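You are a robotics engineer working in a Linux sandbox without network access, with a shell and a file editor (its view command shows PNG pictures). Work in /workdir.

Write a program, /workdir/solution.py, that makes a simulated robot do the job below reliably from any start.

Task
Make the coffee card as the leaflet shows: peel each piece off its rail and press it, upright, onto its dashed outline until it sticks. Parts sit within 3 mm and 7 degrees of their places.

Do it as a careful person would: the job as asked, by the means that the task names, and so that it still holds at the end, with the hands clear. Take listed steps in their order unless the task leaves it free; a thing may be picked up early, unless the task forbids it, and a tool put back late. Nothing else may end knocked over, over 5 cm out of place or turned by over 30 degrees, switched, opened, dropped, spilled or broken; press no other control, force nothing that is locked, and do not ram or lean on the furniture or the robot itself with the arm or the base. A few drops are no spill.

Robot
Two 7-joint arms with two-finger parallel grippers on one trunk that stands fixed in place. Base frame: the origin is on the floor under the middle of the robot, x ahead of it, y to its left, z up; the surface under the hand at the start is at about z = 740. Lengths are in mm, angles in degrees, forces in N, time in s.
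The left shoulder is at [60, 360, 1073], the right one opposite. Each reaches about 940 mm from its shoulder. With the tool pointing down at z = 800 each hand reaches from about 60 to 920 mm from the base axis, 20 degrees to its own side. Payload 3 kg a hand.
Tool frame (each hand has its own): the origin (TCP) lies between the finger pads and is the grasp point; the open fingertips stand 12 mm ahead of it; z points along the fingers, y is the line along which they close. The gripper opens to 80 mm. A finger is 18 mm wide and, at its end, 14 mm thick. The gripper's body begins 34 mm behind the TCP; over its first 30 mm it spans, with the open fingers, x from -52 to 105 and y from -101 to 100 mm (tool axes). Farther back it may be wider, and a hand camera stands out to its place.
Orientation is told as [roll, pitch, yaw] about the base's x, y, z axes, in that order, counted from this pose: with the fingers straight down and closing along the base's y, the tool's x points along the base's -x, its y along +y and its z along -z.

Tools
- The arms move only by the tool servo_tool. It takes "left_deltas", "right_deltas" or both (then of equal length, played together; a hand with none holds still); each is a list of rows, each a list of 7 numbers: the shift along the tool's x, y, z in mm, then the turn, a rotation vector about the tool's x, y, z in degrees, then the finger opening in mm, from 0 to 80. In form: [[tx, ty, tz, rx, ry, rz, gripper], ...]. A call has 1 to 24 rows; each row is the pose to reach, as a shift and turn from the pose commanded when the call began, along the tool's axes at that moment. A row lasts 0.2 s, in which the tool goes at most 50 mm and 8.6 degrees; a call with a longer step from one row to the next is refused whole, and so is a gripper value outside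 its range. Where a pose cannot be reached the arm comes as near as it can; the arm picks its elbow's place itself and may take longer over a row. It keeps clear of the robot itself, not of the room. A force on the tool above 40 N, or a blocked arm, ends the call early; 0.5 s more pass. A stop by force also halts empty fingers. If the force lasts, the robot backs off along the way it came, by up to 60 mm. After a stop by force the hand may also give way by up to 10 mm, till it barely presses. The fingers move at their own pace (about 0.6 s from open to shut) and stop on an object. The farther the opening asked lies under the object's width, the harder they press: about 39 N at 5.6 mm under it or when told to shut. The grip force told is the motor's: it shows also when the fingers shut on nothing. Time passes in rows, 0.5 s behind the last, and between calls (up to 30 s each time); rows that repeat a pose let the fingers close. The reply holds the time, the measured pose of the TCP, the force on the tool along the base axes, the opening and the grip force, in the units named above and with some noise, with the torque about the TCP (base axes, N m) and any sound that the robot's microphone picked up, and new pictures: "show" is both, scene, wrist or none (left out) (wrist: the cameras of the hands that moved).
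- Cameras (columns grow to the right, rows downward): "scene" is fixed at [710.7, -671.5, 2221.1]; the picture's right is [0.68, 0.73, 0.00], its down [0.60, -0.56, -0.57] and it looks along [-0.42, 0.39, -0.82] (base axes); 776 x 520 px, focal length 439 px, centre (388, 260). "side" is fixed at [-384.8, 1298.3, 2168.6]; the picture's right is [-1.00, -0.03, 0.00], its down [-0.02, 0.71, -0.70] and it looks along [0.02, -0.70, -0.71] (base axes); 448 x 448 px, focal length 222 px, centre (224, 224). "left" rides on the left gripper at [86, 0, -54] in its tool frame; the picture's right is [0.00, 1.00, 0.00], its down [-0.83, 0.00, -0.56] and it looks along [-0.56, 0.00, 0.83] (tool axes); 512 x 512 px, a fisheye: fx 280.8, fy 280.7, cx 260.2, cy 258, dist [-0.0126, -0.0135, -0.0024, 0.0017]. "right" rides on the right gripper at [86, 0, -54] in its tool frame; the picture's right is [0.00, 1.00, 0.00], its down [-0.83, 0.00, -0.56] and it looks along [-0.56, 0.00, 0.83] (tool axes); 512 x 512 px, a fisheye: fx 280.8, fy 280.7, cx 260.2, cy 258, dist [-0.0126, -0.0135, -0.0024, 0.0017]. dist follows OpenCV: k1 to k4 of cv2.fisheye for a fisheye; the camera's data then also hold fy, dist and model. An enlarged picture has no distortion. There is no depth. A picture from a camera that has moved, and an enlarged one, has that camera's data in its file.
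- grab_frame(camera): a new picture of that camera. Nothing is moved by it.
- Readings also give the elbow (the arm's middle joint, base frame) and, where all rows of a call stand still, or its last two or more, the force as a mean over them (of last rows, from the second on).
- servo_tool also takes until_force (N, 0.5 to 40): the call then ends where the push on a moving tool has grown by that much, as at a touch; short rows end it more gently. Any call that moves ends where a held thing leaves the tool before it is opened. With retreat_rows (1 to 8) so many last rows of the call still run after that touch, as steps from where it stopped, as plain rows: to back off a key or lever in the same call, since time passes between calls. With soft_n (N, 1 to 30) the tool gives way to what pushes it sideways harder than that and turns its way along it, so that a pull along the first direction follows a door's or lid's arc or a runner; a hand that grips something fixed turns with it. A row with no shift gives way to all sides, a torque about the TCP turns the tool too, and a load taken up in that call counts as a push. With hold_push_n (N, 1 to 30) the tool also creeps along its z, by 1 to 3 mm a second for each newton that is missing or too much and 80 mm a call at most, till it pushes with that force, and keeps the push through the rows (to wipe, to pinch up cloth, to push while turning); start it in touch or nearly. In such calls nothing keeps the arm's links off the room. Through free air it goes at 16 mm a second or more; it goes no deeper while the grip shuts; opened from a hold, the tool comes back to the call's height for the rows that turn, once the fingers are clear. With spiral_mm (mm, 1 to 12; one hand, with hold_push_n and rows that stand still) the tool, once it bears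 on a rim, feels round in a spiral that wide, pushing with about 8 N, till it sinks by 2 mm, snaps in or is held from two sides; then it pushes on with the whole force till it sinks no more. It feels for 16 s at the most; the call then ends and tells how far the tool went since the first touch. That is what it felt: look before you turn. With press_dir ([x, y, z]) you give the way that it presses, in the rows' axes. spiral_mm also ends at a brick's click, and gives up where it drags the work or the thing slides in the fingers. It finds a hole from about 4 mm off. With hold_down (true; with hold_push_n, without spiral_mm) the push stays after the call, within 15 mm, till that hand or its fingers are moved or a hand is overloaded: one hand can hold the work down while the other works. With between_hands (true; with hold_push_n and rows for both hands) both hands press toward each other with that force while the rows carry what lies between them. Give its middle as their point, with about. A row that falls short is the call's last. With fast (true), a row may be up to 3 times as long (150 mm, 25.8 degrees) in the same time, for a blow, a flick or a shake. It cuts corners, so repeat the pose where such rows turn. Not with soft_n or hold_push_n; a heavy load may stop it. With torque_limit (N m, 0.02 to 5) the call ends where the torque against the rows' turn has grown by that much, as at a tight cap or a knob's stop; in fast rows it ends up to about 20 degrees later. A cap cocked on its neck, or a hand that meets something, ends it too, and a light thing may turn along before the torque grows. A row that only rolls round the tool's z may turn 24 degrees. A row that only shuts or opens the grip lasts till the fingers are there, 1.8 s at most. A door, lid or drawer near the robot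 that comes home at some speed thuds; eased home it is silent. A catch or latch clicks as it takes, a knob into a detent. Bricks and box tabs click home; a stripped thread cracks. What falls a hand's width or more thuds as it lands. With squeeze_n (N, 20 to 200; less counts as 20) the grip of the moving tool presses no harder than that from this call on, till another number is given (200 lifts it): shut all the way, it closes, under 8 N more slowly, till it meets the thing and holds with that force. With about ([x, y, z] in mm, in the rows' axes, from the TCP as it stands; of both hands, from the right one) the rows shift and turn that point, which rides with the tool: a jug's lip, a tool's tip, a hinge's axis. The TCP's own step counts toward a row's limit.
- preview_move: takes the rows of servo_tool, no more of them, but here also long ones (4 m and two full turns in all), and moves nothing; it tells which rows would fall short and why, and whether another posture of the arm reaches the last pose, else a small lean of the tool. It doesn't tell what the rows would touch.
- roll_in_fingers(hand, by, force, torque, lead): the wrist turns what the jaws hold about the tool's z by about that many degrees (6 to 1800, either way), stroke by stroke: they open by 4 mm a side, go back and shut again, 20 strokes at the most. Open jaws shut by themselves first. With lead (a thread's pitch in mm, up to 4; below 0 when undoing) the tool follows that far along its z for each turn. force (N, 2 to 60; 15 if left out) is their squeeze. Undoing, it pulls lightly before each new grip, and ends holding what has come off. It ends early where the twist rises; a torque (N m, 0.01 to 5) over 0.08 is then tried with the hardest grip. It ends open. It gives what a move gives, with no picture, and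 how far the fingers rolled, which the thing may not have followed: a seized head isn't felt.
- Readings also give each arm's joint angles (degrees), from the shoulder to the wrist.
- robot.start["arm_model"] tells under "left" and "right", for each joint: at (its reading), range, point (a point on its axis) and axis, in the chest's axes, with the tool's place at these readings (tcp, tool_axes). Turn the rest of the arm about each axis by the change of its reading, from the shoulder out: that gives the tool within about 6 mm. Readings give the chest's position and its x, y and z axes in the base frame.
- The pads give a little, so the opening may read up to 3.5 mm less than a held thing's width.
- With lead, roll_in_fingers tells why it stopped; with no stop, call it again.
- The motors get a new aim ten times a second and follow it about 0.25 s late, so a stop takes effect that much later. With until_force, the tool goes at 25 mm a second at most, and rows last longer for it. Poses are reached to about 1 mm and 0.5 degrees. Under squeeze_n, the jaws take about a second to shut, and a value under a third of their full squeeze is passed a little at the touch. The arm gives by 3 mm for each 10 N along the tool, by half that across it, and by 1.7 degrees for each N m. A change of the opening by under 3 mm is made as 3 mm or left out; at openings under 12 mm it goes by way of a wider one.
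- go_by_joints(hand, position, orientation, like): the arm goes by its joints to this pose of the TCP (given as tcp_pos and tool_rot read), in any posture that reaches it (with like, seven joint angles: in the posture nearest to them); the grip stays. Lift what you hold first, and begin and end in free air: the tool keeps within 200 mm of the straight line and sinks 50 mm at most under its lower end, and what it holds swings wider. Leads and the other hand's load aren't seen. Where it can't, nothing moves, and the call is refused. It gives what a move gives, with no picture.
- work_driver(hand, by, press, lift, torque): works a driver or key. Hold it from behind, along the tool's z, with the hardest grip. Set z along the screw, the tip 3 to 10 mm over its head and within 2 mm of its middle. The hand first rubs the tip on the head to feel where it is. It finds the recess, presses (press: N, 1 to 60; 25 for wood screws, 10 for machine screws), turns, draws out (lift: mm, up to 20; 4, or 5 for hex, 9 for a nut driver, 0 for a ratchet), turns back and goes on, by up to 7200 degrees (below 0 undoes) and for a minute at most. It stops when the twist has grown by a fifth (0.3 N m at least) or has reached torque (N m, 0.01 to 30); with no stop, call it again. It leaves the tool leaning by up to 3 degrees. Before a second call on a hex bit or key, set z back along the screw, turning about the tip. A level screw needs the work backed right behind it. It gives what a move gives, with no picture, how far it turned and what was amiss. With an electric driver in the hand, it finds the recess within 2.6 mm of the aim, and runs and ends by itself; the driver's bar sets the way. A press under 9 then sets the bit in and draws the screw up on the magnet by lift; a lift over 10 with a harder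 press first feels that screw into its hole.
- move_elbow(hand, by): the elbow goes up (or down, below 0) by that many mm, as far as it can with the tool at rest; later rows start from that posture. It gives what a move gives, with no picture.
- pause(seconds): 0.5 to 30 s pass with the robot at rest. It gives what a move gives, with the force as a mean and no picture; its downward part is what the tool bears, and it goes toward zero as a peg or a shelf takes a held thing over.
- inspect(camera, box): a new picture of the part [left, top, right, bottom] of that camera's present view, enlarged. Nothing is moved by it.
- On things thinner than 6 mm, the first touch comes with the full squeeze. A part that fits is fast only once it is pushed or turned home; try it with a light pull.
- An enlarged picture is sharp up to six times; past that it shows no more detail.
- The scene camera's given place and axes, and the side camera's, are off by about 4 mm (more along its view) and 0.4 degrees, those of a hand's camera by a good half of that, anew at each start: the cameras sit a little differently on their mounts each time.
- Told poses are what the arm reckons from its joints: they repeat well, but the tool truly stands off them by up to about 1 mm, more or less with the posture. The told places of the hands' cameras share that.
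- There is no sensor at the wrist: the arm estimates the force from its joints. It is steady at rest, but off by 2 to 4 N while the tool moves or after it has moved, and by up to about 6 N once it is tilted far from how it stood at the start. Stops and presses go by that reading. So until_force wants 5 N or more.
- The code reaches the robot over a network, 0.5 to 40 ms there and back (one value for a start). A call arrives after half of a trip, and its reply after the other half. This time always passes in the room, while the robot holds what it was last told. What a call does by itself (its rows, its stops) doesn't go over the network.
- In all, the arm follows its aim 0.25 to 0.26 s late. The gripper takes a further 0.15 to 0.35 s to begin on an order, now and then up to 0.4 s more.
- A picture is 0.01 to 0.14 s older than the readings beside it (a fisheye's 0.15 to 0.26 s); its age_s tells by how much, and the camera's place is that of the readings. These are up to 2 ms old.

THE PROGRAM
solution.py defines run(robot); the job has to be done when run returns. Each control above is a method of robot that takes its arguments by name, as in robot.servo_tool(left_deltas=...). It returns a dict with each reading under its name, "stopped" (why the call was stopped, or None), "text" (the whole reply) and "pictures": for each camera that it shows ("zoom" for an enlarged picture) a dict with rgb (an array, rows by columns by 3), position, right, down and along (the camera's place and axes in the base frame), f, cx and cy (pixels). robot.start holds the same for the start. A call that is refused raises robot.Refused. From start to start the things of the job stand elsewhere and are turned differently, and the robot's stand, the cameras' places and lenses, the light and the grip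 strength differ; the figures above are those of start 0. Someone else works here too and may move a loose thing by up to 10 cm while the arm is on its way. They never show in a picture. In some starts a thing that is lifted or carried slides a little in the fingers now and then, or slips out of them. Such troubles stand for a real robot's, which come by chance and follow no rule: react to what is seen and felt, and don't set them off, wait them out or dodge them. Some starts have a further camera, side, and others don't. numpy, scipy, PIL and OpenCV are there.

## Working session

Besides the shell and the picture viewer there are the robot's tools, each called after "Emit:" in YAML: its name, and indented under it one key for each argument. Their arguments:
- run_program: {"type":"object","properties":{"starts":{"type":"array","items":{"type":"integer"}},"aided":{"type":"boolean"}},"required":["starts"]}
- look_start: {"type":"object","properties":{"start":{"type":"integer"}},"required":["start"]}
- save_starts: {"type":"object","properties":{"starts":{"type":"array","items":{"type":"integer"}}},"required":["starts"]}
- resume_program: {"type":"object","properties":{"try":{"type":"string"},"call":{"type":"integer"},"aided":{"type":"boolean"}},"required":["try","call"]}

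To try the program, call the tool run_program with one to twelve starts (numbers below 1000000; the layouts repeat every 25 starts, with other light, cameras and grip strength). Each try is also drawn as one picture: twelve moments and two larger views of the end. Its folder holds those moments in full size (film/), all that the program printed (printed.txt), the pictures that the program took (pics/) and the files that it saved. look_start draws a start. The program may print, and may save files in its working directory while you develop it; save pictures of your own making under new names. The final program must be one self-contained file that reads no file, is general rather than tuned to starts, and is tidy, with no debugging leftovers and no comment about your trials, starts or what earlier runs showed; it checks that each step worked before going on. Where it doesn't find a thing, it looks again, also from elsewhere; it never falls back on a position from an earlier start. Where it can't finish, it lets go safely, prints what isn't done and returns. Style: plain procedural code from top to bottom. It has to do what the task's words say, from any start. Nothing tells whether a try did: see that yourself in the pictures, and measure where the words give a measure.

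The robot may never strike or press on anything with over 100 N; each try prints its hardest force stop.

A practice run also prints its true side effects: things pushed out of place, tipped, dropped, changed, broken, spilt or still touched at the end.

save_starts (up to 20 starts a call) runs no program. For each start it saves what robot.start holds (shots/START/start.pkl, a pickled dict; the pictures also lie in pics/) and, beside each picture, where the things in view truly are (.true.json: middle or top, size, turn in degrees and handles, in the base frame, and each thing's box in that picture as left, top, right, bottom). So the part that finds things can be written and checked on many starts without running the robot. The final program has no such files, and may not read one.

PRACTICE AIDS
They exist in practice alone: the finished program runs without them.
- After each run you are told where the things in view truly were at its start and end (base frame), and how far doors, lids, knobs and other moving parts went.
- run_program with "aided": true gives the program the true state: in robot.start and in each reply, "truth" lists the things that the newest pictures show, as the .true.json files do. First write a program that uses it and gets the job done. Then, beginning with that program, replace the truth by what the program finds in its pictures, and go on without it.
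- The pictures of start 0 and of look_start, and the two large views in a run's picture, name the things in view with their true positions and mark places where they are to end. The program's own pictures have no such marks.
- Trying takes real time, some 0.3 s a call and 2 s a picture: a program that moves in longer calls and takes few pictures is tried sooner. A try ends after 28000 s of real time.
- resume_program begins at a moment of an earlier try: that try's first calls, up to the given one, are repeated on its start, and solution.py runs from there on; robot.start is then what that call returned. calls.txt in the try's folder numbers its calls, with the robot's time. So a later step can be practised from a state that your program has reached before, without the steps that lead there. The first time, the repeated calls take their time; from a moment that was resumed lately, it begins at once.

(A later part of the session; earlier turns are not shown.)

```bash
cd /workdir && cat src/match.py src/things.py
```

```text
# ---------------------------------------------------------------- matching edges and dashed lines
# A model is a set of points (u, v, height), each with the normal of its edge or line and an ink:
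# 0 for an edge between two colours, 1 for a dark line, -1 for a light one.

def in_sight(picture, points):
    """False for points that the fingers, or the piece in them, hide."""
    clear = np.ones(points.shape[:-1], bool)
    for pose, low, high in picture.get("blind", ()):
        spot = turned(seen_at(picture["position"], points, pose[2]) - pose[:2], -pose[3])
        clear &= ((spot < low) | (spot > high)).any(-1)
    return clear


def colours_at(pictures, points):
    """The colours of a grid of points, each from the first picture that shows it, and which are shown."""
    colours = np.zeros(points.shape, np.float32)
    shown = np.zeros(points.shape[:-1], bool)
    for picture in pictures:
        pixels = project(picture, points).astype(np.float32)
        fresh = ((pixels > 1) & (pixels < np.array(picture["rgb"].shape[1::-1]) - 2)).all(-1)
        fresh &= in_sight(picture, points) & ~shown
        smooth = cv2.GaussianBlur(picture["rgb"].astype(np.float32), (0, 0), 0.6)
        colours[fresh] = cv2.remap(smooth, pixels, None, cv2.INTER_CUBIC)[fresh].clip(0)
        shown |= fresh
    return colours, shown


def top_view(pictures, pose, half, scale):
    """The pictures laid out flat on a face, at scale pixels a millimetre and half pixels to each side."""
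    u, v = np.meshgrid(*(np.arange(-h, h + 1) / scale for h in half))
    return colours_at(pictures, on_face(pose, np.stack([u, v], -1)))


def edge_field(view, covered, scale):
    """Edges and dark lines as doubled-angle vectors, the contrast around them, and where both hold."""
    width = max(0.3 * scale, 0.7)
    smooth = cv2.GaussianBlur(np.log(view + 50), (0, 0), width)
    du, dv = (cv2.Sobel(smooth, cv2.CV_32F, *order) * (scale / 8) for order in ((1, 0), (0, 1)))
    uu, uv, vv = (cv2.Sobel(smooth.sum(2), cv2.CV_32F, *order) * (scale ** 2 / 8)
                  for order in ((2, 0), (1, 1), (0, 2)))
    slope = np.sqrt((du * du + dv * dv).sum(2)) + 1e-6
    field = np.dstack([(du * du - dv * dv).sum(2) / slope, (2 * du * dv).sum(2) / slope, uu - vv, 2 * uv])
    known = cv2.erode(covered.astype(np.uint8), np.ones((3, 3), np.uint8), iterations=int(3 * width) + 2)
    field *= known[..., None]
    energy = cv2.GaussianBlur((field ** 2).sum(2), (0, 0), 1.5 * width)
    grain = 3 * np.median(energy[known > 0]) if known.any() else 0.0
    return field, np.sqrt(energy + np.float32(grain + 1e-4))[..., None], known[..., None].astype(np.float32)


def values_at(image, pixels):
    return np.stack([map_coordinates(image[..., i], pixels.T[::-1], order=1) for i in range(image.shape[2])], -1)


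def spread(limit, step):
    """Evenly spaced values such that all between -limit and limit lie within half a step of one."""
    count = max(int(np.ceil(2 * limit / step)), 1)
    return (np.arange(count) - (count - 1) / 2) * 2 * limit / count


def match(pictures, model_at, guess, reach, swing, depth, count=1):
    """Fits model_at(pose, eye) to pictures from one eye, within reach (mm), swing (degrees) and depth (mm) of the guess.

    Gives the best few fits as (score, pose); a score near 1 means that all visible edges agree.
    """
    eye = np.asarray(pictures[0]["position"])

    def laid(model, offset):
        points = on_face(compose(guess, offset), model[:, :2]) + model[:, :3] * [0, 0, 1]
        spots = turned(seen_at(eye, points, guess[2]) - guess[:2], -guess[3])
        angle = 2 * (np.arctan2(model[:, 4], model[:, 3]) + np.radians(offset[3]))
        direction, ink = np.c_[np.cos(angle), np.sin(angle)], model[:, 5:]
        return spots, np.c_[direction * (ink == 0), direction * ink]

    def placed(u, v, rise, turn):
        """The offset from the guess of a model that is seen at (u, v) and lies rise higher on that sight line."""
        to_eye = relative(guess, np.r_[eye, 0])[:3] - [u, v, 0]
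        return np.r_[np.array([u, v, 0]) + to_eye / to_eye[2] * np.clip(rise, -depth - 1, depth + 1), turn]

    def agreement(field, model, values):
        spots, wanted = laid(model, placed(*values))
        return (values_at(field, spots * scale + half) * wanted).sum(1)

    model = model_at(guess, eye)
    size = np.abs(model[:, :2]).max()
    rise_step, turn_step = 1.4 * (eye[2] - guess[2]) / size, min(5.0, np.degrees(1.4 / size))
    trials = [(rise, turn) for rise in spread(depth, rise_step) for turn in spread(swing, turn_step)]
    layouts = [laid(model, placed(0, 0, *trial)) for trial in trials]
    span = np.ceil(2 * np.max([np.abs(spots).max(0) for spots, _ in layouts], 0)).astype(int) + 4
    slack = np.ceil(2 * np.broadcast_to(reach, 2)).astype(int)
    fine = int(np.clip(450 // (span + slack).max(), 1, 4))
    scale, half = 2 * fine, (span + slack) * fine
    field, contrast, known = edge_field(*top_view(pictures, guess, half, scale), scale)
    level, sharp = field / contrast, field / np.sqrt(contrast)
    rough = np.ascontiguousarray(cv2.GaussianBlur(level, (0, 0), 0.3 * scale)[::fine, ::fine])

    best = np.full(2 * slack[::-1] + 1, -np.inf, np.float32)
    best_trial = np.zeros(best.shape, int)
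    for index, (spots, wanted) in enumerate(layouts):
        template = np.zeros((*(2 * span[::-1] + 1), 4), np.float32)
        np.add.at(template, tuple((np.rint(2 * spots).astype(int) + span).T[::-1]), wanted)
        votes = cv2.matchTemplate(rough, template, cv2.TM_CCORR)
        best_trial[votes > best] = index
        best = np.maximum(best, votes)

    fits = []
    units = np.array([0.4, 0.4, min(rise_step, depth) / 3, turn_step / 3])
    options = dict(initial_simplex=np.eye(5)[:, 1:], xatol=0.05, fatol=0.1)
    for _ in range(count):
        row, column = np.unravel_index(best.argmax(), best.shape)
        values = np.array([(column - slack[0]) / 2, (row - slack[1]) / 2, *trials[best_trial[row, column]]])
        cv2.circle(best, (int(column), int(row)), 20, -1e9, -1)
        model = model_at(compose(guess, placed(*values)), eye)
        values += units * minimize(lambda k: -agreement(sharp, model, values + k * units).sum(), np.zeros(4),
                                   method="Nelder-Mead", options=options).x
        visible = values_at(known, laid(model, placed(*values))[0] * scale + half).sum()
        score = np.minimum(agreement(level, model, values), 1).sum() / max(visible, min(0.6 * len(model), 250))
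        fits.append((score, compose(guess, placed(*values))))
    return sorted(fits, key=lambda fit: -fit[0])
# ---------------------------------------------------------------- finding the pieces

def new_piece(name, parent=None, slot=(0, 0)):
    """slot: where it belongs on its parent; offset: where it was last seen there, once it is laid down."""
    piece = SimpleNamespace(name=name, kind=KINDS[name], parent=parent, children=[], offset=None, stuck=False,
                            slot=np.array([*slot, KINDS[name].thickness, 0.0]))
    if parent:
        parent.children.append(piece)
    return piece


def pose_on_card(job, piece):
    """Where the card, or a piece on it, is expected; for a piece not yet laid down, its outline."""
    if piece.parent is None:
        return np.array([job.card_pose[0], job.card_pose[1], job.mat + piece.kind.thickness, job.card_pose[3]])
    return compose(pose_on_card(job, piece.parent), piece.slot if piece.offset is None else piece.offset)


def strokes(line, inset=0.0, ink=0):
    points, normals = sampled(line, inset)
    return np.c_[points, np.zeros(len(points)), normals, np.full(len(points), ink)]


def model_of(piece, pose, eye, leave_out=None):
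    """A piece's edges as the eye sees them, with its print, its free outlines and the pieces on it."""
    rim = strokes(piece.kind.outline)
    facing = ((relative(pose, np.r_[eye, 0])[:2] - rim[:, :2]) * rim[:, 3:5]).sum(1) > 0.25 * (eye[2] - pose[2])
    parts = [rim, rim[facing] - [0, 0, piece.kind.thickness, 0, 0, 0]]
    parts += [strokes(line, inset) for line, inset in piece.kind.marks]
    for child in piece.children:
        if child is leave_out:
            continue
        if child.stuck:
            offset, part = child.offset, model_of(child, compose(pose, child.offset), eye, leave_out)
        else:
            offset, part = child.slot * [1, 1, 0, 1], strokes(child.kind.outline, DASH_INSET, piece.kind.ink)
        parts.append(np.c_[on_face(offset, part[:, :2]) + part[:, :3] * [0, 0, 1],
                           turned(part[:, 3:5], offset[3]), part[:, 5]])
    return np.vstack(parts)


def looks_like(pictures, piece, pose):
    """Whether the face has the piece's colour and stands out, which a mere dashed outline doesn't."""
    around = sampled(piece.kind.outline, -2.0)[0]
    shades = []
    for points in (piece.kind.plain, around):
        colours, shown = colours_at(pictures, on_face(pose, points)[None])
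        if not shown.any():
            return False
        shades.append(np.log(colours[shown] + 20))
    face = np.median(shades[0], 0)
    return (np.linalg.norm(face[[0, 2]] - face[1] - piece.kind.tint) < 0.4
            and np.percentile(np.linalg.norm(shades[1] - face, axis=1), 70) > 0.25)


def find(pictures, piece, guess, reach, swing, depth=2.5, count=1, leave_out=None):
    """The poses of the good fits of a piece near the guess, the best first; heights come from apparent size."""
    fits = match(pictures, lambda pose, eye: model_of(piece, pose, eye, leave_out), guess, reach, swing, depth, count)
    return [pose for score, pose in fits if score > GOOD_FIT and looks_like(pictures, piece, pose)]


def brought_to(picture, pose, height, spot=(0, 0)):
    """A fitted pose, slid along the sight line through one spot of it to a height that is known better."""
    point = on_face(pose, spot)
    return np.r_[pose[:2] + seen_at(picture["position"], point, height) - point[:2], height, pose[3]]


def find_board(picture, height):
    """The pose of the green board in a wide picture, and whether all of it is in view."""
    under = np.array([*picture["position"][:2], height, 0.0])
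    view, shown = top_view([picture], under, (300, 300), 0.5)
    red, green, blue = np.log(view + 20).transpose(2, 0, 1)
    mask = shown & (green - red > 0.17) & (green > blue - 0.05)
    mask = cv2.morphologyEx(mask.astype(np.uint8), cv2.MORPH_OPEN, np.ones((3, 3), np.uint8))
    blobs = cv2.findContours(mask, cv2.RETR_EXTERNAL, cv2.CHAIN_APPROX_SIMPLE)[0]
    if not blobs or max(map(cv2.contourArea, blobs)) < 2000:
        return None, False
    middle, size, angle = cv2.minAreaRect(max(blobs, key=cv2.contourArea))
    angle += 90 * (size[0] < size[1])
    pose = compose(under, np.array([2 * (middle[0] - 300), 2 * (middle[1] - 300), 0, angle % 180 - 180]))
    return pose, np.abs(2 * np.sort(size)[::-1] - BOARD).max() < 40
```

```bash
cd /workdir && cat src/arms.py
```

```text
# ---------------------------------------------------------------- the arms
# A hand's pose is the point between its fingertips and its yaw; lean tips it away from its camera.

def tool_axes(angles):
    return Rotation.from_euler("xyz", angles, degrees=True).as_matrix() @ POINTING_DOWN


def tool(job, hand):
    return np.array(job.reading[hand + "_tcp_pos"], float), tool_axes(job.reading[hand + "_tool_rot"])


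def tips_of(position, axes):
    return np.r_[position + TIP * axes[:, 2], np.degrees(np.arctan2(-axes[0, 1], axes[1, 1]))]


def hand_pose(job, hand):
    return tips_of(*tool(job, hand))


def raised(pose, by):
    return pose + [0, 0, by, 0]


def at_height(pose, height):
    return raised(pose, height - pose[2])


def sag(lean):
    """How far the lowest corner of a leaning fingertip lies under its middle."""
    return 5 * np.sin(np.radians(lean)) + 4 * (1 - np.cos(np.radians(lean)))


def play(job, hand, rows, **options):
    """Runs rows of six numbers; False if the call was stopped."""
    rows = [[*map(float, row), float(job.opening[hand])] for row in rows]
    job.reading = job.robot.servo_tool(**{hand + "_deltas": rows}, **options)
    return not job.reading["stopped"]


def move(job, hand, pose, step=40.0, rest=1, **options):
    """Goes straight to a pose and stays there for some rows; False if stopped on the way."""
    position, axes = job.aim[hand]
    goal = tool_axes([0, -job.lean[hand], pose[3]])
    way = pose[:3] - TIP * goal[:, 2] - position
    turn = Rotation.from_matrix(axes.T @ goal).as_rotvec(degrees=True)
    count = min(int(max(np.linalg.norm(way) / step, np.linalg.norm(turn) / 8)) + 1, 24 - rest)
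    rows = [np.r_[axes.T @ way, turn] * min(k / count, 1) for k in range(1, count + rest + 1)]
    through = play(job, hand, rows, **options)
    part = 1.0 if through else np.clip((tool(job, hand)[0] - position) @ way / (way @ way + 1e-9), 0, 1)
    job.aim[hand] = position + part * way, axes @ Rotation.from_rotvec(part * turn, degrees=True).as_matrix()
    return through


def move_to_height(job, hand, height, **options):
    """Goes straight up or down."""
    return move(job, hand, at_height(tips_of(*job.aim[hand]), height), **options)


def touch_down(job, hand, height):
    """Goes down gently to that height or until something is touched; True if it touched."""
    return not move_to_height(job, hand, height, step=1.2, rest=0, until_force=5.5)


def set_fingers(job, hand, opening):
    job.opening[hand] = min(opening, 80.0)
    play(job, hand, np.zeros((2, 6)))


def lift_clear(job, hand):
    """Rises straight up to where the fingertips pass over everything on the board."""
    if hand_pose(job, hand)[2] < job.mat + HOVER - 5:
        move_to_height(job, hand, job.mat + HOVER + 5, step=10.0)


def park(job, hand):
    if hand not in job.parked:
        lift_clear(job, hand)
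        job.lean[hand] = 0.0
        move(job, hand, np.array([*job.shoulder[hand][:2] + [400, 120 * SIDES[hand]], job.mat + 250, 0]))
        job.parked.add(hand)


def travel(job, hand, pose, lean, step=40.0):
    """Takes a hand to a pose above the board, with the other hand out of the way."""
    for other in SIDES.keys() - {hand}:
        park(job, other)
    job.parked.discard(hand)
    lift_clear(job, hand)
    job.lean[hand] = lean
    for _ in range(3):
        through = move(job, hand, pose, step)
        if through and np.linalg.norm((hand_pose(job, hand) - pose)[:3]) < 1.5:
            return True
        job.aim[hand] = tool(job, hand)
        if not through:
            break
    return False


def ways_to_hold(job, poses, across):
    """The ways for one hand to have a piece at all these poses, as (cost, hand, yaw to the piece, lean)."""
    for hand, side in SIDES.items():
        for rank, axis in enumerate(across):
            for yaw in (0, 180) if axis == "v" else (90, -90):
                twist = max(abs(wrapped(pose[3] + yaw + 45 * side)) for pose in poses)
                for lean in (0, 5, 10, 15):
                    back = WRIST * np.sin(np.radians(lean))
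                    spare = REACH - max(
                        np.linalg.norm(pose[:2] - turned([back, 0], pose[3] + yaw) - job.shoulder[hand][:2])
                        for pose in poses)
                    cost = lean + 4 * rank + max(twist - 60, 0) / 3 + max(12 - spare, 0) - spare / 100
                    if spare > 0:
                        yield cost, hand, yaw, lean


# ---------------------------------------------------------------- the hand cameras

def pad_model(eye):
    parts = []
    for outline in (PAD, PAD * [1, -1, 1]):
        for start, end in zip(outline[:-1], outline[1:]):
            along = np.diff(seen_at(eye, np.array([start, end]), 0.0), axis=0)[0]
            count = int(2 * np.linalg.norm(along))
            parts.append(np.c_[np.linspace(start, end, count, endpoint=False),
                               np.tile([*turned(along, 90), 0], (count, 1))])
    return np.vstack(parts)


def calibrate(job, hand):
    """Works out where the hand's camera truly sits, from where it sees the pads of the open fingers."""
    picture = job.robot.grab_frame(camera=hand)["pictures"][hand]
    position, axes = tool(job, hand)
    mount = dict(picture, position=axes.T @ (picture["position"] - position),
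                 **{axis: axes.T @ picture[axis] for axis in CAMERA_AXES})
    level = dict(mount, **{key: POINTING_DOWN @ mount[key] for key in ("position", *CAMERA_AXES)})
    score, pads = match([level], lambda pose, eye: pad_model(eye), np.zeros(4), 10, 0, 10)[0]
    job.mount[hand], job.mount_error[hand] = mount, POINTING_DOWN @ pads[:3]
    return score > GOOD_FIT


def take_picture(job, hand, points=None):
    """A picture from the hand's camera, enlarged around the points if there are any."""
    position, axes = tool(job, hand)
    error = axes @ job.mount_error[hand]
    if points is None:
        picture = job.robot.grab_frame(camera=hand)["pictures"][hand]
    else:
        mount = job.mount[hand]
        pixels = project(dict(mount, position=position + axes @ mount["position"] - error,
                              **{axis: axes @ mount[axis] for axis in CAMERA_AXES}), points)
        size = min(mount["rgb"].shape[:2])
        low, high = pixels.min(0).clip(0, size), pixels.max(0).clip(0, size)
        half = max((high - low).max() / 2, size / 12)
        middle = ((low + high) / 2).clip(half, size - half)
        box = [int(edge) for edge in (*middle - half, *middle + half)]
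        picture = job.robot.inspect(camera=hand, box=box)["pictures"]["zoom"]
    tips, gap = hand_pose(job, hand), job.reading[hand + "_finger_gap"] / 2 + 2
    blind = [(tips, (-13, gap), (1e4, 1e4)), (tips, (-13, -1e4), (1e4, -gap)), (tips, (100, -1e4), (1e4, 1e4))]
    return dict(picture, position=picture["position"] - error, blind=blind)


def corners(pose, half):
    return on_face(pose, rectangle(*half))
```

```bash
cd /workdir && cat src/job.py src/devtail.py build.sh rp.py
```

```text
# ---------------------------------------------------------------- the job

def overlook(job, hand):
    """Brings the hand's camera high over the board, trying from several places. False if the board isn't seen."""
    for elsewhere in ([0, 0], [0, 200], [0, -200], [-100, 0]):
        middle = job.board[:2] + elsewhere
        for _ in range(2):
            travel(job, hand, np.array([min(middle[0], 750) - 20, middle[1], job.mat + 310, 0]), 0.0)
            board, whole = find_board(take_picture(job, hand), job.mat)
            if board is None:
                break
            if whole and np.linalg.norm(board[:2] - middle) < 70:
                job.board = board
                return True
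            middle = board[:2]
    return False


def survey(job, hand):
    """Looks over the whole board for the card and for every piece that isn't stuck on yet."""
    if not overlook(job, hand):
        return False
    pictures = [take_picture(job, hand, corners(compose(job.board, np.r_[BOARD * [u, v], 0, 0]), BOARD / [5.6, 3.6]))
                for u in (0, -1 / 3, 1 / 3) for v in (-1 / 4, 1 / 4)]
    cards = find(pictures, job.card, raised(job.board, 1), 40, 3, depth=6)
    if cards:
        job.card_pose = brought_to(pictures[0], cards[0], job.mat + 1)
    for name in dict.fromkeys(piece.name for piece in job.pieces if not piece.stuck):
        job.loose[name] = find_loose(job, pictures, name)
    return bool(cards)


def find_loose(job, pictures, name):
    """The poses of the loose pieces of one kind: upright as on their rails or, failing that, turned any way."""
    same = [piece for piece in job.pieces if piece.name == name]
    taken = [pose_on_card(job, piece) for piece in same if piece.stuck]
    piece, poses = same[-1], []
    guess = raised(job.board, RAIL_HEIGHT + piece.kind.thickness)
    for swing, depth in ((3, 2.5), (piece.kind.swing, 8)):
        if len(taken + poses) < len(same):
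            for pose in find(pictures, piece, guess, BOARD / 2, swing, depth, count=len(same) + 6):
                pose = brought_to(pictures[0], pose, guess[2])
                if all(np.linalg.norm((pose - other)[:2]) > 12 for other in taken + poses):
                    poses.append(pose)
    return poses[:len(same) - len(taken)]


def choose(job, piece):
    """Which loose piece to take for this outline, one astray on the card first, and by which hand, yaw and lean."""
    place = pose_on_card(job, piece)
    ways = [((np.abs(relative(job.card_pose, pose)[:2]) > job.card.kind.half + 10).any(), cost, index, hand, yaw, lean)
            for index, pose in enumerate(job.loose[piece.name])
            for cost, hand, yaw, lean in ways_to_hold(job, [pose, place], piece.kind.across)]
    return min(ways)[2:] if ways else None


def holding(job, hand, width):
    return abs(job.reading[hand + "_finger_gap"] - width + 0.5) < 2.5 and job.reading[hand + "_grip_force"] > 5


def let_go(job, hand, width):
    set_fingers(job, hand, width + 6)
    move_to_height(job, hand, job.mat + RAIL_HEIGHT + HOVER, step=8.0)


def pick_up(job, piece, pose, hand, yaw, lean, width):
    """Pinches the piece by its edges and peels it off. Gives its pose relative to the hand, or None."""
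    thickness, grasp = piece.kind.thickness, np.array([0, 0, 0, yaw])
    job.opening[hand] = width + 6
    if not travel(job, hand, at_height(compose(pose, grasp), job.mat + RAIL_HEIGHT + HOVER), lean):
        return None
    picture = take_picture(job, hand, corners(pose, piece.kind.half + 15))
    fits = find([picture], piece, at_height(pose, job.mat + 6 + thickness), 14, 8, depth=6)
    if not fits:
        return None
    high = fits[0][2] - thickness - job.mat > RAIL_HEIGHT - 2
    pose = brought_to(picture, fits[0], job.mat + (RAIL_HEIGHT if high else 2) + thickness)

    move(job, hand, raised(compose(pose, grasp), 10), step=12.0, rest=0)
    move_to_height(job, hand, pose[2] + 2 + sag(lean), step=5.0, rest=0, until_force=8)
    if not touch_down(job, hand, job.mat - 6):
        return None
    floor = hand_pose(job, hand)[2] - sag(lean)
    bottom = floor + RAIL_HEIGHT if high and floor < job.mat + 2.5 else floor
    if high and abs(bottom - RAIL_HEIGHT - job.mat) < 1.5:
        job.mat = bottom - RAIL_HEIGHT
    pose = brought_to(picture, fits[0], bottom + thickness)

    move(job, hand, at_height(compose(pose, grasp), max(bottom - 0.7, floor + sag(lean) + 0.2)), step=4.0, rest=0)
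    set_fingers(job, hand, width + 2)
    set_fingers(job, hand, width - 2)
    held = relative(hand_pose(job, hand), pose)
    if not holding(job, hand, width):
        return None
    move_to_height(job, hand, bottom + 4, step=1.5, rest=0)
    move_to_height(job, hand, job.mat + RAIL_HEIGHT + HOVER, step=8.0, rest=0)
    return held if holding(job, hand, width) else None


def picture_of_outline(job, hand, piece, pose):
    """A picture of the piece at that pose and of the parent around its outline."""
    limit = piece.parent.kind.half + 8
    around = (piece.slot[:2] + np.array(rectangle(*piece.kind.half + 45))).clip(-limit, limit)
    return take_picture(job, hand, np.vstack([on_face(pose_on_card(job, piece.parent), around),
                                              corners(pose, piece.kind.half + 6)]))


def find_parent(job, picture, piece, leave_out=None):
    guess = pose_on_card(job, piece.parent)
    fits = find([picture], piece.parent, guess, 7, 3, leave_out=leave_out)
    return brought_to(picture, fits[0], guess[2], piece.slot[:2]) if fits else None


def lay_down(job, piece, held, hand, width):
    """Carries the piece low to its outline, lines it up by what the camera shows, and lets it go there."""
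    lean = job.lean[hand]
    for _ in range(3):
        hover = raised(compose(pose_on_card(job, piece), relative(held, np.zeros(4))), HOVER)
        travel(job, hand, hover, lean, step=25.0)
        if not holding(job, hand, width):
            return False
        tips = hand_pose(job, hand)
        guess = compose(tips, held)
        picture = picture_of_outline(job, hand, piece, guess)
        fits = find([picture], piece, guess, 7, 10)
        if fits:
            held = relative(tips, brought_to(picture, fits[0], guess[2]))
        picture["blind"].append((raised(compose(tips, held), -1.5), -piece.kind.half - 3, piece.kind.half + 3))
        parent = find_parent(job, picture, piece)
        if parent is not None:
            break
        survey(job, hand)
    else:
        return False

    goal = compose(compose(parent, piece.slot), relative(held, np.zeros(4)))
    goal = at_height(goal, max(goal[2], parent[2] + sag(lean)))
    move(job, hand, raised(goal, 14), step=8.0, rest=0)
    move(job, hand, raised(goal, 3.5), step=4.0, rest=0)
    if not holding(job, hand, width):
        return False
    touch_down(job, hand, goal[2] - 0.3)
    let_go(job, hand, width)
    return True


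def check_place(job, piece, hand):
    """Measures how the piece lies on its parent. Gives its pose, or None if either isn't seen."""
    picture = picture_of_outline(job, hand, piece, pose_on_card(job, piece))
    parent = find_parent(job, picture, piece, leave_out=piece)
    fits = [] if parent is None else find([picture], piece, compose(parent, piece.slot), 8, 10)
    pose = brought_to(picture, fits[0], parent[2] + piece.kind.thickness) if fits else None
    piece.offset = relative(parent, pose) if fits else None
    return pose


def within(piece, distance, angle):
    if piece.offset is None:
        return False
    error = piece.offset - piece.slot
    return np.linalg.norm(error[:2]) < distance and abs(error[3]) < angle


def press(job, piece, pose, hand, yaw):
    """Presses the piece on with the shut fingertips, a long one at three spots. True if the force was felt."""
    set_fingers(job, hand, 0.0)
    for u in (0, -55, 55) if piece.kind.half[0] > 60 else (0,):
        spot = compose(pose, np.array([u, 0, sag(job.lean[hand]), yaw]))
        move(job, hand, raised(spot, 10), step=20.0, rest=0)
        move(job, hand, raised(spot, 3), step=4.0, rest=2)
        idle = job.reading[hand + "_ft_force"][2]
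        if not touch_down(job, hand, spot[2] - 7):
            return False
        inward = job.shoulder[hand][:2] - spot[:2]
        push = np.array([*0.25 * inward / np.linalg.norm(inward), -1, 0])
        surface = tips_of(*job.aim[hand])
        for depth in (6.5, 8.5, 10.5):
            move(job, hand, surface + depth * push, step=1.2, rest=5)
            if job.reading[hand + "_ft_force"][2] - idle > PRESS_FORCE:
                break
        else:
            return False
        move(job, hand, surface, step=2.5, rest=0)
        move(job, hand, raised(surface, 10), step=5.0, rest=0)
    return True


def add_piece(job, piece):
    """Takes one piece from wherever it lies to its outline and sticks it on; tries anew where a step fails."""
    hand = "left"
    for attempt in range(8):
        way = choose(job, piece)
        if way:
            index, hand, yaw, lean = way
            width = 2 * piece.kind.half[1 if yaw % 180 == 0 else 0]
            held = pick_up(job, piece, job.loose[piece.name].pop(index), hand, yaw, lean, width)
            if held is not None and lay_down(job, piece, held, hand, width):
                pose = check_place(job, piece, hand)
                if within(piece, 2.0 + 0.1 * attempt, 4) and press(job, piece, pose, hand, yaw):
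                    job.opening[hand] = width + 10
                    move(job, hand, compose(pose, np.array([0, 0, HOVER, yaw])), step=20.0, rest=3)
                    pose = check_place(job, piece, hand)
                    if within(piece, 2.6, 6):
                        piece.stuck = True
                        return True
                piece.offset = None
                if pose is not None:
                    job.loose[piece.name].append(pose)
                    continue
            else:
                let_go(job, hand, width)
        survey(job, hand)
    return False


def run(robot):
    start = robot.start
    card = new_piece("card")
    pieces = []
    for name, onto, u, v in LEAFLET:
        pieces.append(new_piece(name, next(piece for piece in [card, *pieces] if piece.name == onto), (u, v)))
    shoulder = {hand: np.array(start["chest position"])
                + np.array(start["arm_model"][hand]["point"][0]) @ np.array(start["chest axes"]) for hand in SIDES}
    between_hands = (np.array(start["left_tcp_pos"]) + start["right_tcp_pos"]) / 2
    job = SimpleNamespace(robot=robot, reading=start, shoulder=shoulder, card=card, pieces=pieces, card_pose=None,
                          loose={}, mat=TABLE_TOP + BOARD_HEIGHT, board=between_hands + [150, 0, 0], parked=set(),
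                          opening=dict.fromkeys(SIDES, 80.0), lean=dict.fromkeys(SIDES, 0.0), mount={}, mount_error={})
    job.aim = {hand: tool(job, hand) for hand in SIDES}
    try:
        for hand in SIDES:
            if not calibrate(job, hand):
                park(job, hand)
                calibrate(job, hand)
        if survey(job, "left") or survey(job, "right"):
            for piece in pieces:
                if not add_piece(job, piece):
                    break
    except robot.Refused as refusal:
        print("The robot refused a move:", refusal)
    for hand in SIDES:
        park(job, hand)
    for piece in pieces:
        if not piece.stuck:
            print(f"Not done: the {piece.name} isn't stuck on the {piece.parent.name}.")


# ======================= development only
import time as _time
_log = []
_J = [None]
def L(*a):
    t = _J[0].reading.get('clock', 0) if _J[0] else 0
    _log.append('%6.1f ' % t + ' '.join(str(np.round(x, 2).tolist()) if isinstance(x, (np.ndarray, float, np.floating)) else str(x) for x in a))
    open('log.txt', 'a').write(_log[-1] + '\n')
_npic = [0]; _goal = [None]
_match = match
_last = [None]
def match(pictures, model_at, guess, reach, swing, depth, count=1):
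    t = _time.process_time(); r = _match(pictures, model_at, guess, reach, swing, depth, count)
    _last[0] = ([round(float(f[0]), 2) for f in r], r[0][1], 'dz', r[0][1][2] - guess[2], 'guess', guess, 't %.1f' % (_time.process_time() - t))
    return r
_find = find
def find(pictures, piece, guess, reach, swing, depth=2.5, count=1, leave_out=None):
    r = _find(pictures, piece, guess, reach, swing, depth, count, leave_out)
    L('    find', piece.name, 'pic', _npic[0], 'n', len(r), *_last[0])
    return r
_take = take_picture
def take_picture(job, hand, points=None):
    p = _take(job, hand, points); _npic[0] += 1
    import pickle
    pickle.dump({k: v for k, v in p.items() if k != 'rgb'}, open('p%03d.pkl' % _npic[0], 'wb'))
    return p
_play = play
def play(job, hand, rows, **o):
    _J[0] = job
    ok = _play(job, hand, rows, **o); r = job.reading
    L('        ', hand[0], len(rows), np.round(hand_pose(job, hand), 1), 'err', np.round(hand_pose(job, hand) - _goal[0], 1) if _goal[0] is not None else '', 'F', r[hand + '_ft_force'], 'gap', r[hand + '_finger_gap'], r[hand + '_grip_force'], (r['stopped'] or '').replace('the force on the tool changed by as much as was asked', 'TOUCH').split('; the commanded')[0][:160], ('SOUND ' + str(r['sound'])) if r.get('sound') else '')
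    return ok
_move = move
def move(job, hand, pose, step=40.0, rest=1, **o):
    _goal[0] = pose; return _move(job, hand, pose, step, rest, **o)
_sum = []
def _wrap(name, show):
    f = globals()[name]
    def g(*a, **k):
        _J[0] = a[0]; L(' ', name, '...'); r = f(*a, **k); L(' ', name, '=>', *show(a, r)); return r
    globals()[name] = g
def _ev(s): _sum.append(s); return s
_wrap('calibrate', lambda a, r: (r, _last[0][0], a[0].mount_error[a[1]]))
_wrap('survey', lambda a, r: (r, _ev('S' if r else 'S!'), a[0].board, {k: len(v) for k, v in a[0].loose.items()}))
_wrap('choose', lambda a, r: (_ev('\n' + a[1].name + ' ' + (('%s/%d/%d' % (r[1][0], r[2], r[3])) if r else 'NONE')),))
_wrap('pick_up', lambda a, r: (r, 'mat', a[0].mat, _ev('PICKFAIL') if r is None else ''))
_wrap('lay_down', lambda a, r: (r, _ev('LAYFAIL') if not r else ''))
_wrap('check_place', lambda a, r: (r, _ev('UNSEEN' if r is None else '%.1f,%.1f,%.1f' % tuple((a[1].offset - a[1].slot)[[0, 1, 3]]))))
_wrap('press', lambda a, r: (r, _ev('P' if r else 'PRESSFAIL')))
_run = run
def run(robot):
    t = _time.time()
    try: _run(robot)
    finally:
        s = ' '.join(_sum); open('sum.txt', 'w').write(s); L('END real', _time.time() - t)
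        print(s.replace('\n', '| ')[-1500:] if VERBOSE else ' '.join(x.strip() for x in _sum if 'FAIL' in x or 'UNSEEN' in x or 'NONE' in x or x[0] == 'S'))
VERBOSE = True
cd /workdir
python3 - "$@" <<'PY'
import sys
parts=['head','shapes','geo','match','things','arms','job']
s='\n\n\n'.join(open(f'src/{p}.py').read().strip('\n') for p in parts)+'\n'
open('main.py','w').write(s)
for x in sys.argv[1:]: s+=open(f'src/{x}.py').read()
open('solution.py','w').write(s)
PY
python3 -c "import solution"
import glob,pickle,json,cv2,numpy as np
from main import *
from dev import sheet
np.set_printoptions(suppress=True,precision=2,linewidth=170)
def rdir(run): return sorted(glob.glob(f'runs/{run}*'))[0]
_c={}
def pic(run,n):
    d=rdir(run); p=pickle.load(open(f'{d}/p{n:03d}.pkl','rb'))
    if d not in _c: _c[d]=[(f,json.load(open(f))) for f in sorted(glob.glob(d+'/pics/*.json')) if 'true' not in f and '/000_' not in f]
    c=[f for f,j in _c[d] if abs(j['cx']-p['cx'])+abs(j['cy']-p['cy'])+abs(j['f']-p['f'])<.01 and np.abs(np.array(j['along'])-p['along']).max()<1e-5 and abs(j['age_s']-p['age_s'])<1e-6 and np.linalg.norm(np.array(j['position'])-p['position'])<12]
    p['rgb']=cv2.imread(c[0][:-5]+'.png')[:,:,::-1].copy(); return p
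def pieces():
    card=new_piece('card'); ps=[]
    for name,onto,u,v in LEAFLET: ps.append(new_piece(name,next(p for p in [card,*ps] if p.name==onto),(u,v)))
    return card,ps
def overlay(p,piece,pose,half,s,leave_out=None):
    pose=np.array(pose,float); v,sh=top_view([p],pose,(int(half[0]*s),int(half[1]*s)),s); v=v.clip(0,255).astype('uint8')
    m=model_of(piece,pose,p['position'],leave_out)
    P=on_face(pose,m[:,:2])+m[:,:3]*[0,0,1]; q=turned(seen_at(p['position'],P,pose[2])-pose[:2],-pose[3])*s+[int(half[0]*s),int(half[1]*s)]
    for a,k in list(zip(q,m[:,5]))[::2]: cv2.circle(v,(int(round(a[0])),int(round(a[1]))),0,(0,255,255) if k==0 else (255,0,255),-1)
    return np.ascontiguousarray(v[::-1])
```

Emit:
run_program:
  starts: [0]

```text
start 0: the program ran to its end; ended at 347 s after 219 calls; force stops 0; side effects: none; picture: runs/017_start0/film.png
truly, at the start (base frame, mm): tan ribbed panel middle [680.0, 285.0, 760.0], turned -90.0 degrees; white lower panel middle [585.0, 285.0, 760.0], turned -90.0 degrees; red cup cutout middle [595.0, -165.0, 761.0], turned -90.0 degrees; steam cutout middle [680.0, -166.0, 761.0], turned -90.0 degrees; teal cup cutout middle [595.0, -220.0, 761.0], turned -90.0 degrees; steam cutout middle [680.0, -221.0, 761.0], turned -90.0 degrees; yellow cup cutout middle [595.0, -110.0, 761.0], turned -90.0 degrees; steam cutout middle [680.0, -111.0, 761.0], turned -90.0 degrees; oval coffee label middle [770.0, 330.0, 761.0], turned -90.0 degrees; pink greeting banner middle [770.0, 240.0, 761.0], turned -90.0 degrees; large brown card middle [680.0, 60.0, 751.0], turned -90.0 degrees; green project board middle [680.0, 60.0, 749.0], turned -90.0 degrees
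truly, at the end (base frame, mm): tan ribbed panel middle [709.0, 60.0, 753.0], turned -90.0 degrees; white lower panel middle [648.0, 61.0, 753.0], turned -90.0 degrees; red cup cutout middle [594.0, -165.0, 761.0], turned -90.0 degrees; steam cutout middle [679.0, -166.0, 761.0], turned -90.0 degrees; small heart cutout middle [759.0, -165.0, 761.0], turned -90.0 degrees; teal cup cutout middle [594.0, -220.0, 761.0], turned -90.0 degrees; steam cutout middle [679.0, -221.0, 761.0], turned -90.0 degrees; small heart cutout middle [759.0, -220.0, 761.0], turned -90.0 degrees; yellow cup cutout middle [651.0, -4.0, 755.0], turned -89.0 degrees; steam cutout middle [679.0, -111.0, 761.0], turned -90.0 degrees; small heart cutout middle [759.0, -110.0, 761.0], turned -90.0 degrees; oval coffee label middle [769.0, 330.0, 761.0], turned -90.0 degrees; pink greeting banner middle [769.0, 240.0, 761.0], turned -90.0 degrees
Not done: the yellow cup isn't stuck on the white panel.
Not done: the teal cup isn't stuck on the white panel.
Not done: the red cup isn't stuck on the white panel.
Not done: the banner isn't stuck on the tan panel.
Not done: the oval isn't stuck on the white panel.
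Not done: the steam isn't stuck on the tan panel.
Not done: the steam isn't stuck on the tan panel.
Not done: the steam isn't stuck on the tan panel.
Not done: the heart isn't stuck on the red cup.
Not done: the heart isn't stuck on the teal cup.
Not done: the heart isn't stuck on the yellow cup.
S | white panel l/0/0 -1.0,0.0,0.0 P -1.1,0.0,0.0 | tan panel l/0/0 0.2,0.2,-0.0 P 0.2,0.2,-0.1 | yellow cup r/180/0 UNSEEN S | yellow cup r/180/0 UNSEEN S | yellow cup r/180/0 PICKFAIL S | yellow cup r/180/0 PICKFAIL S | yellow cup r/180/0 PICKFAIL S | yellow cup r/180/0 PICKFAIL S | yellow cup r/180/0 PICKFAIL S | yellow cup r/180/0 PICKFAIL S
```

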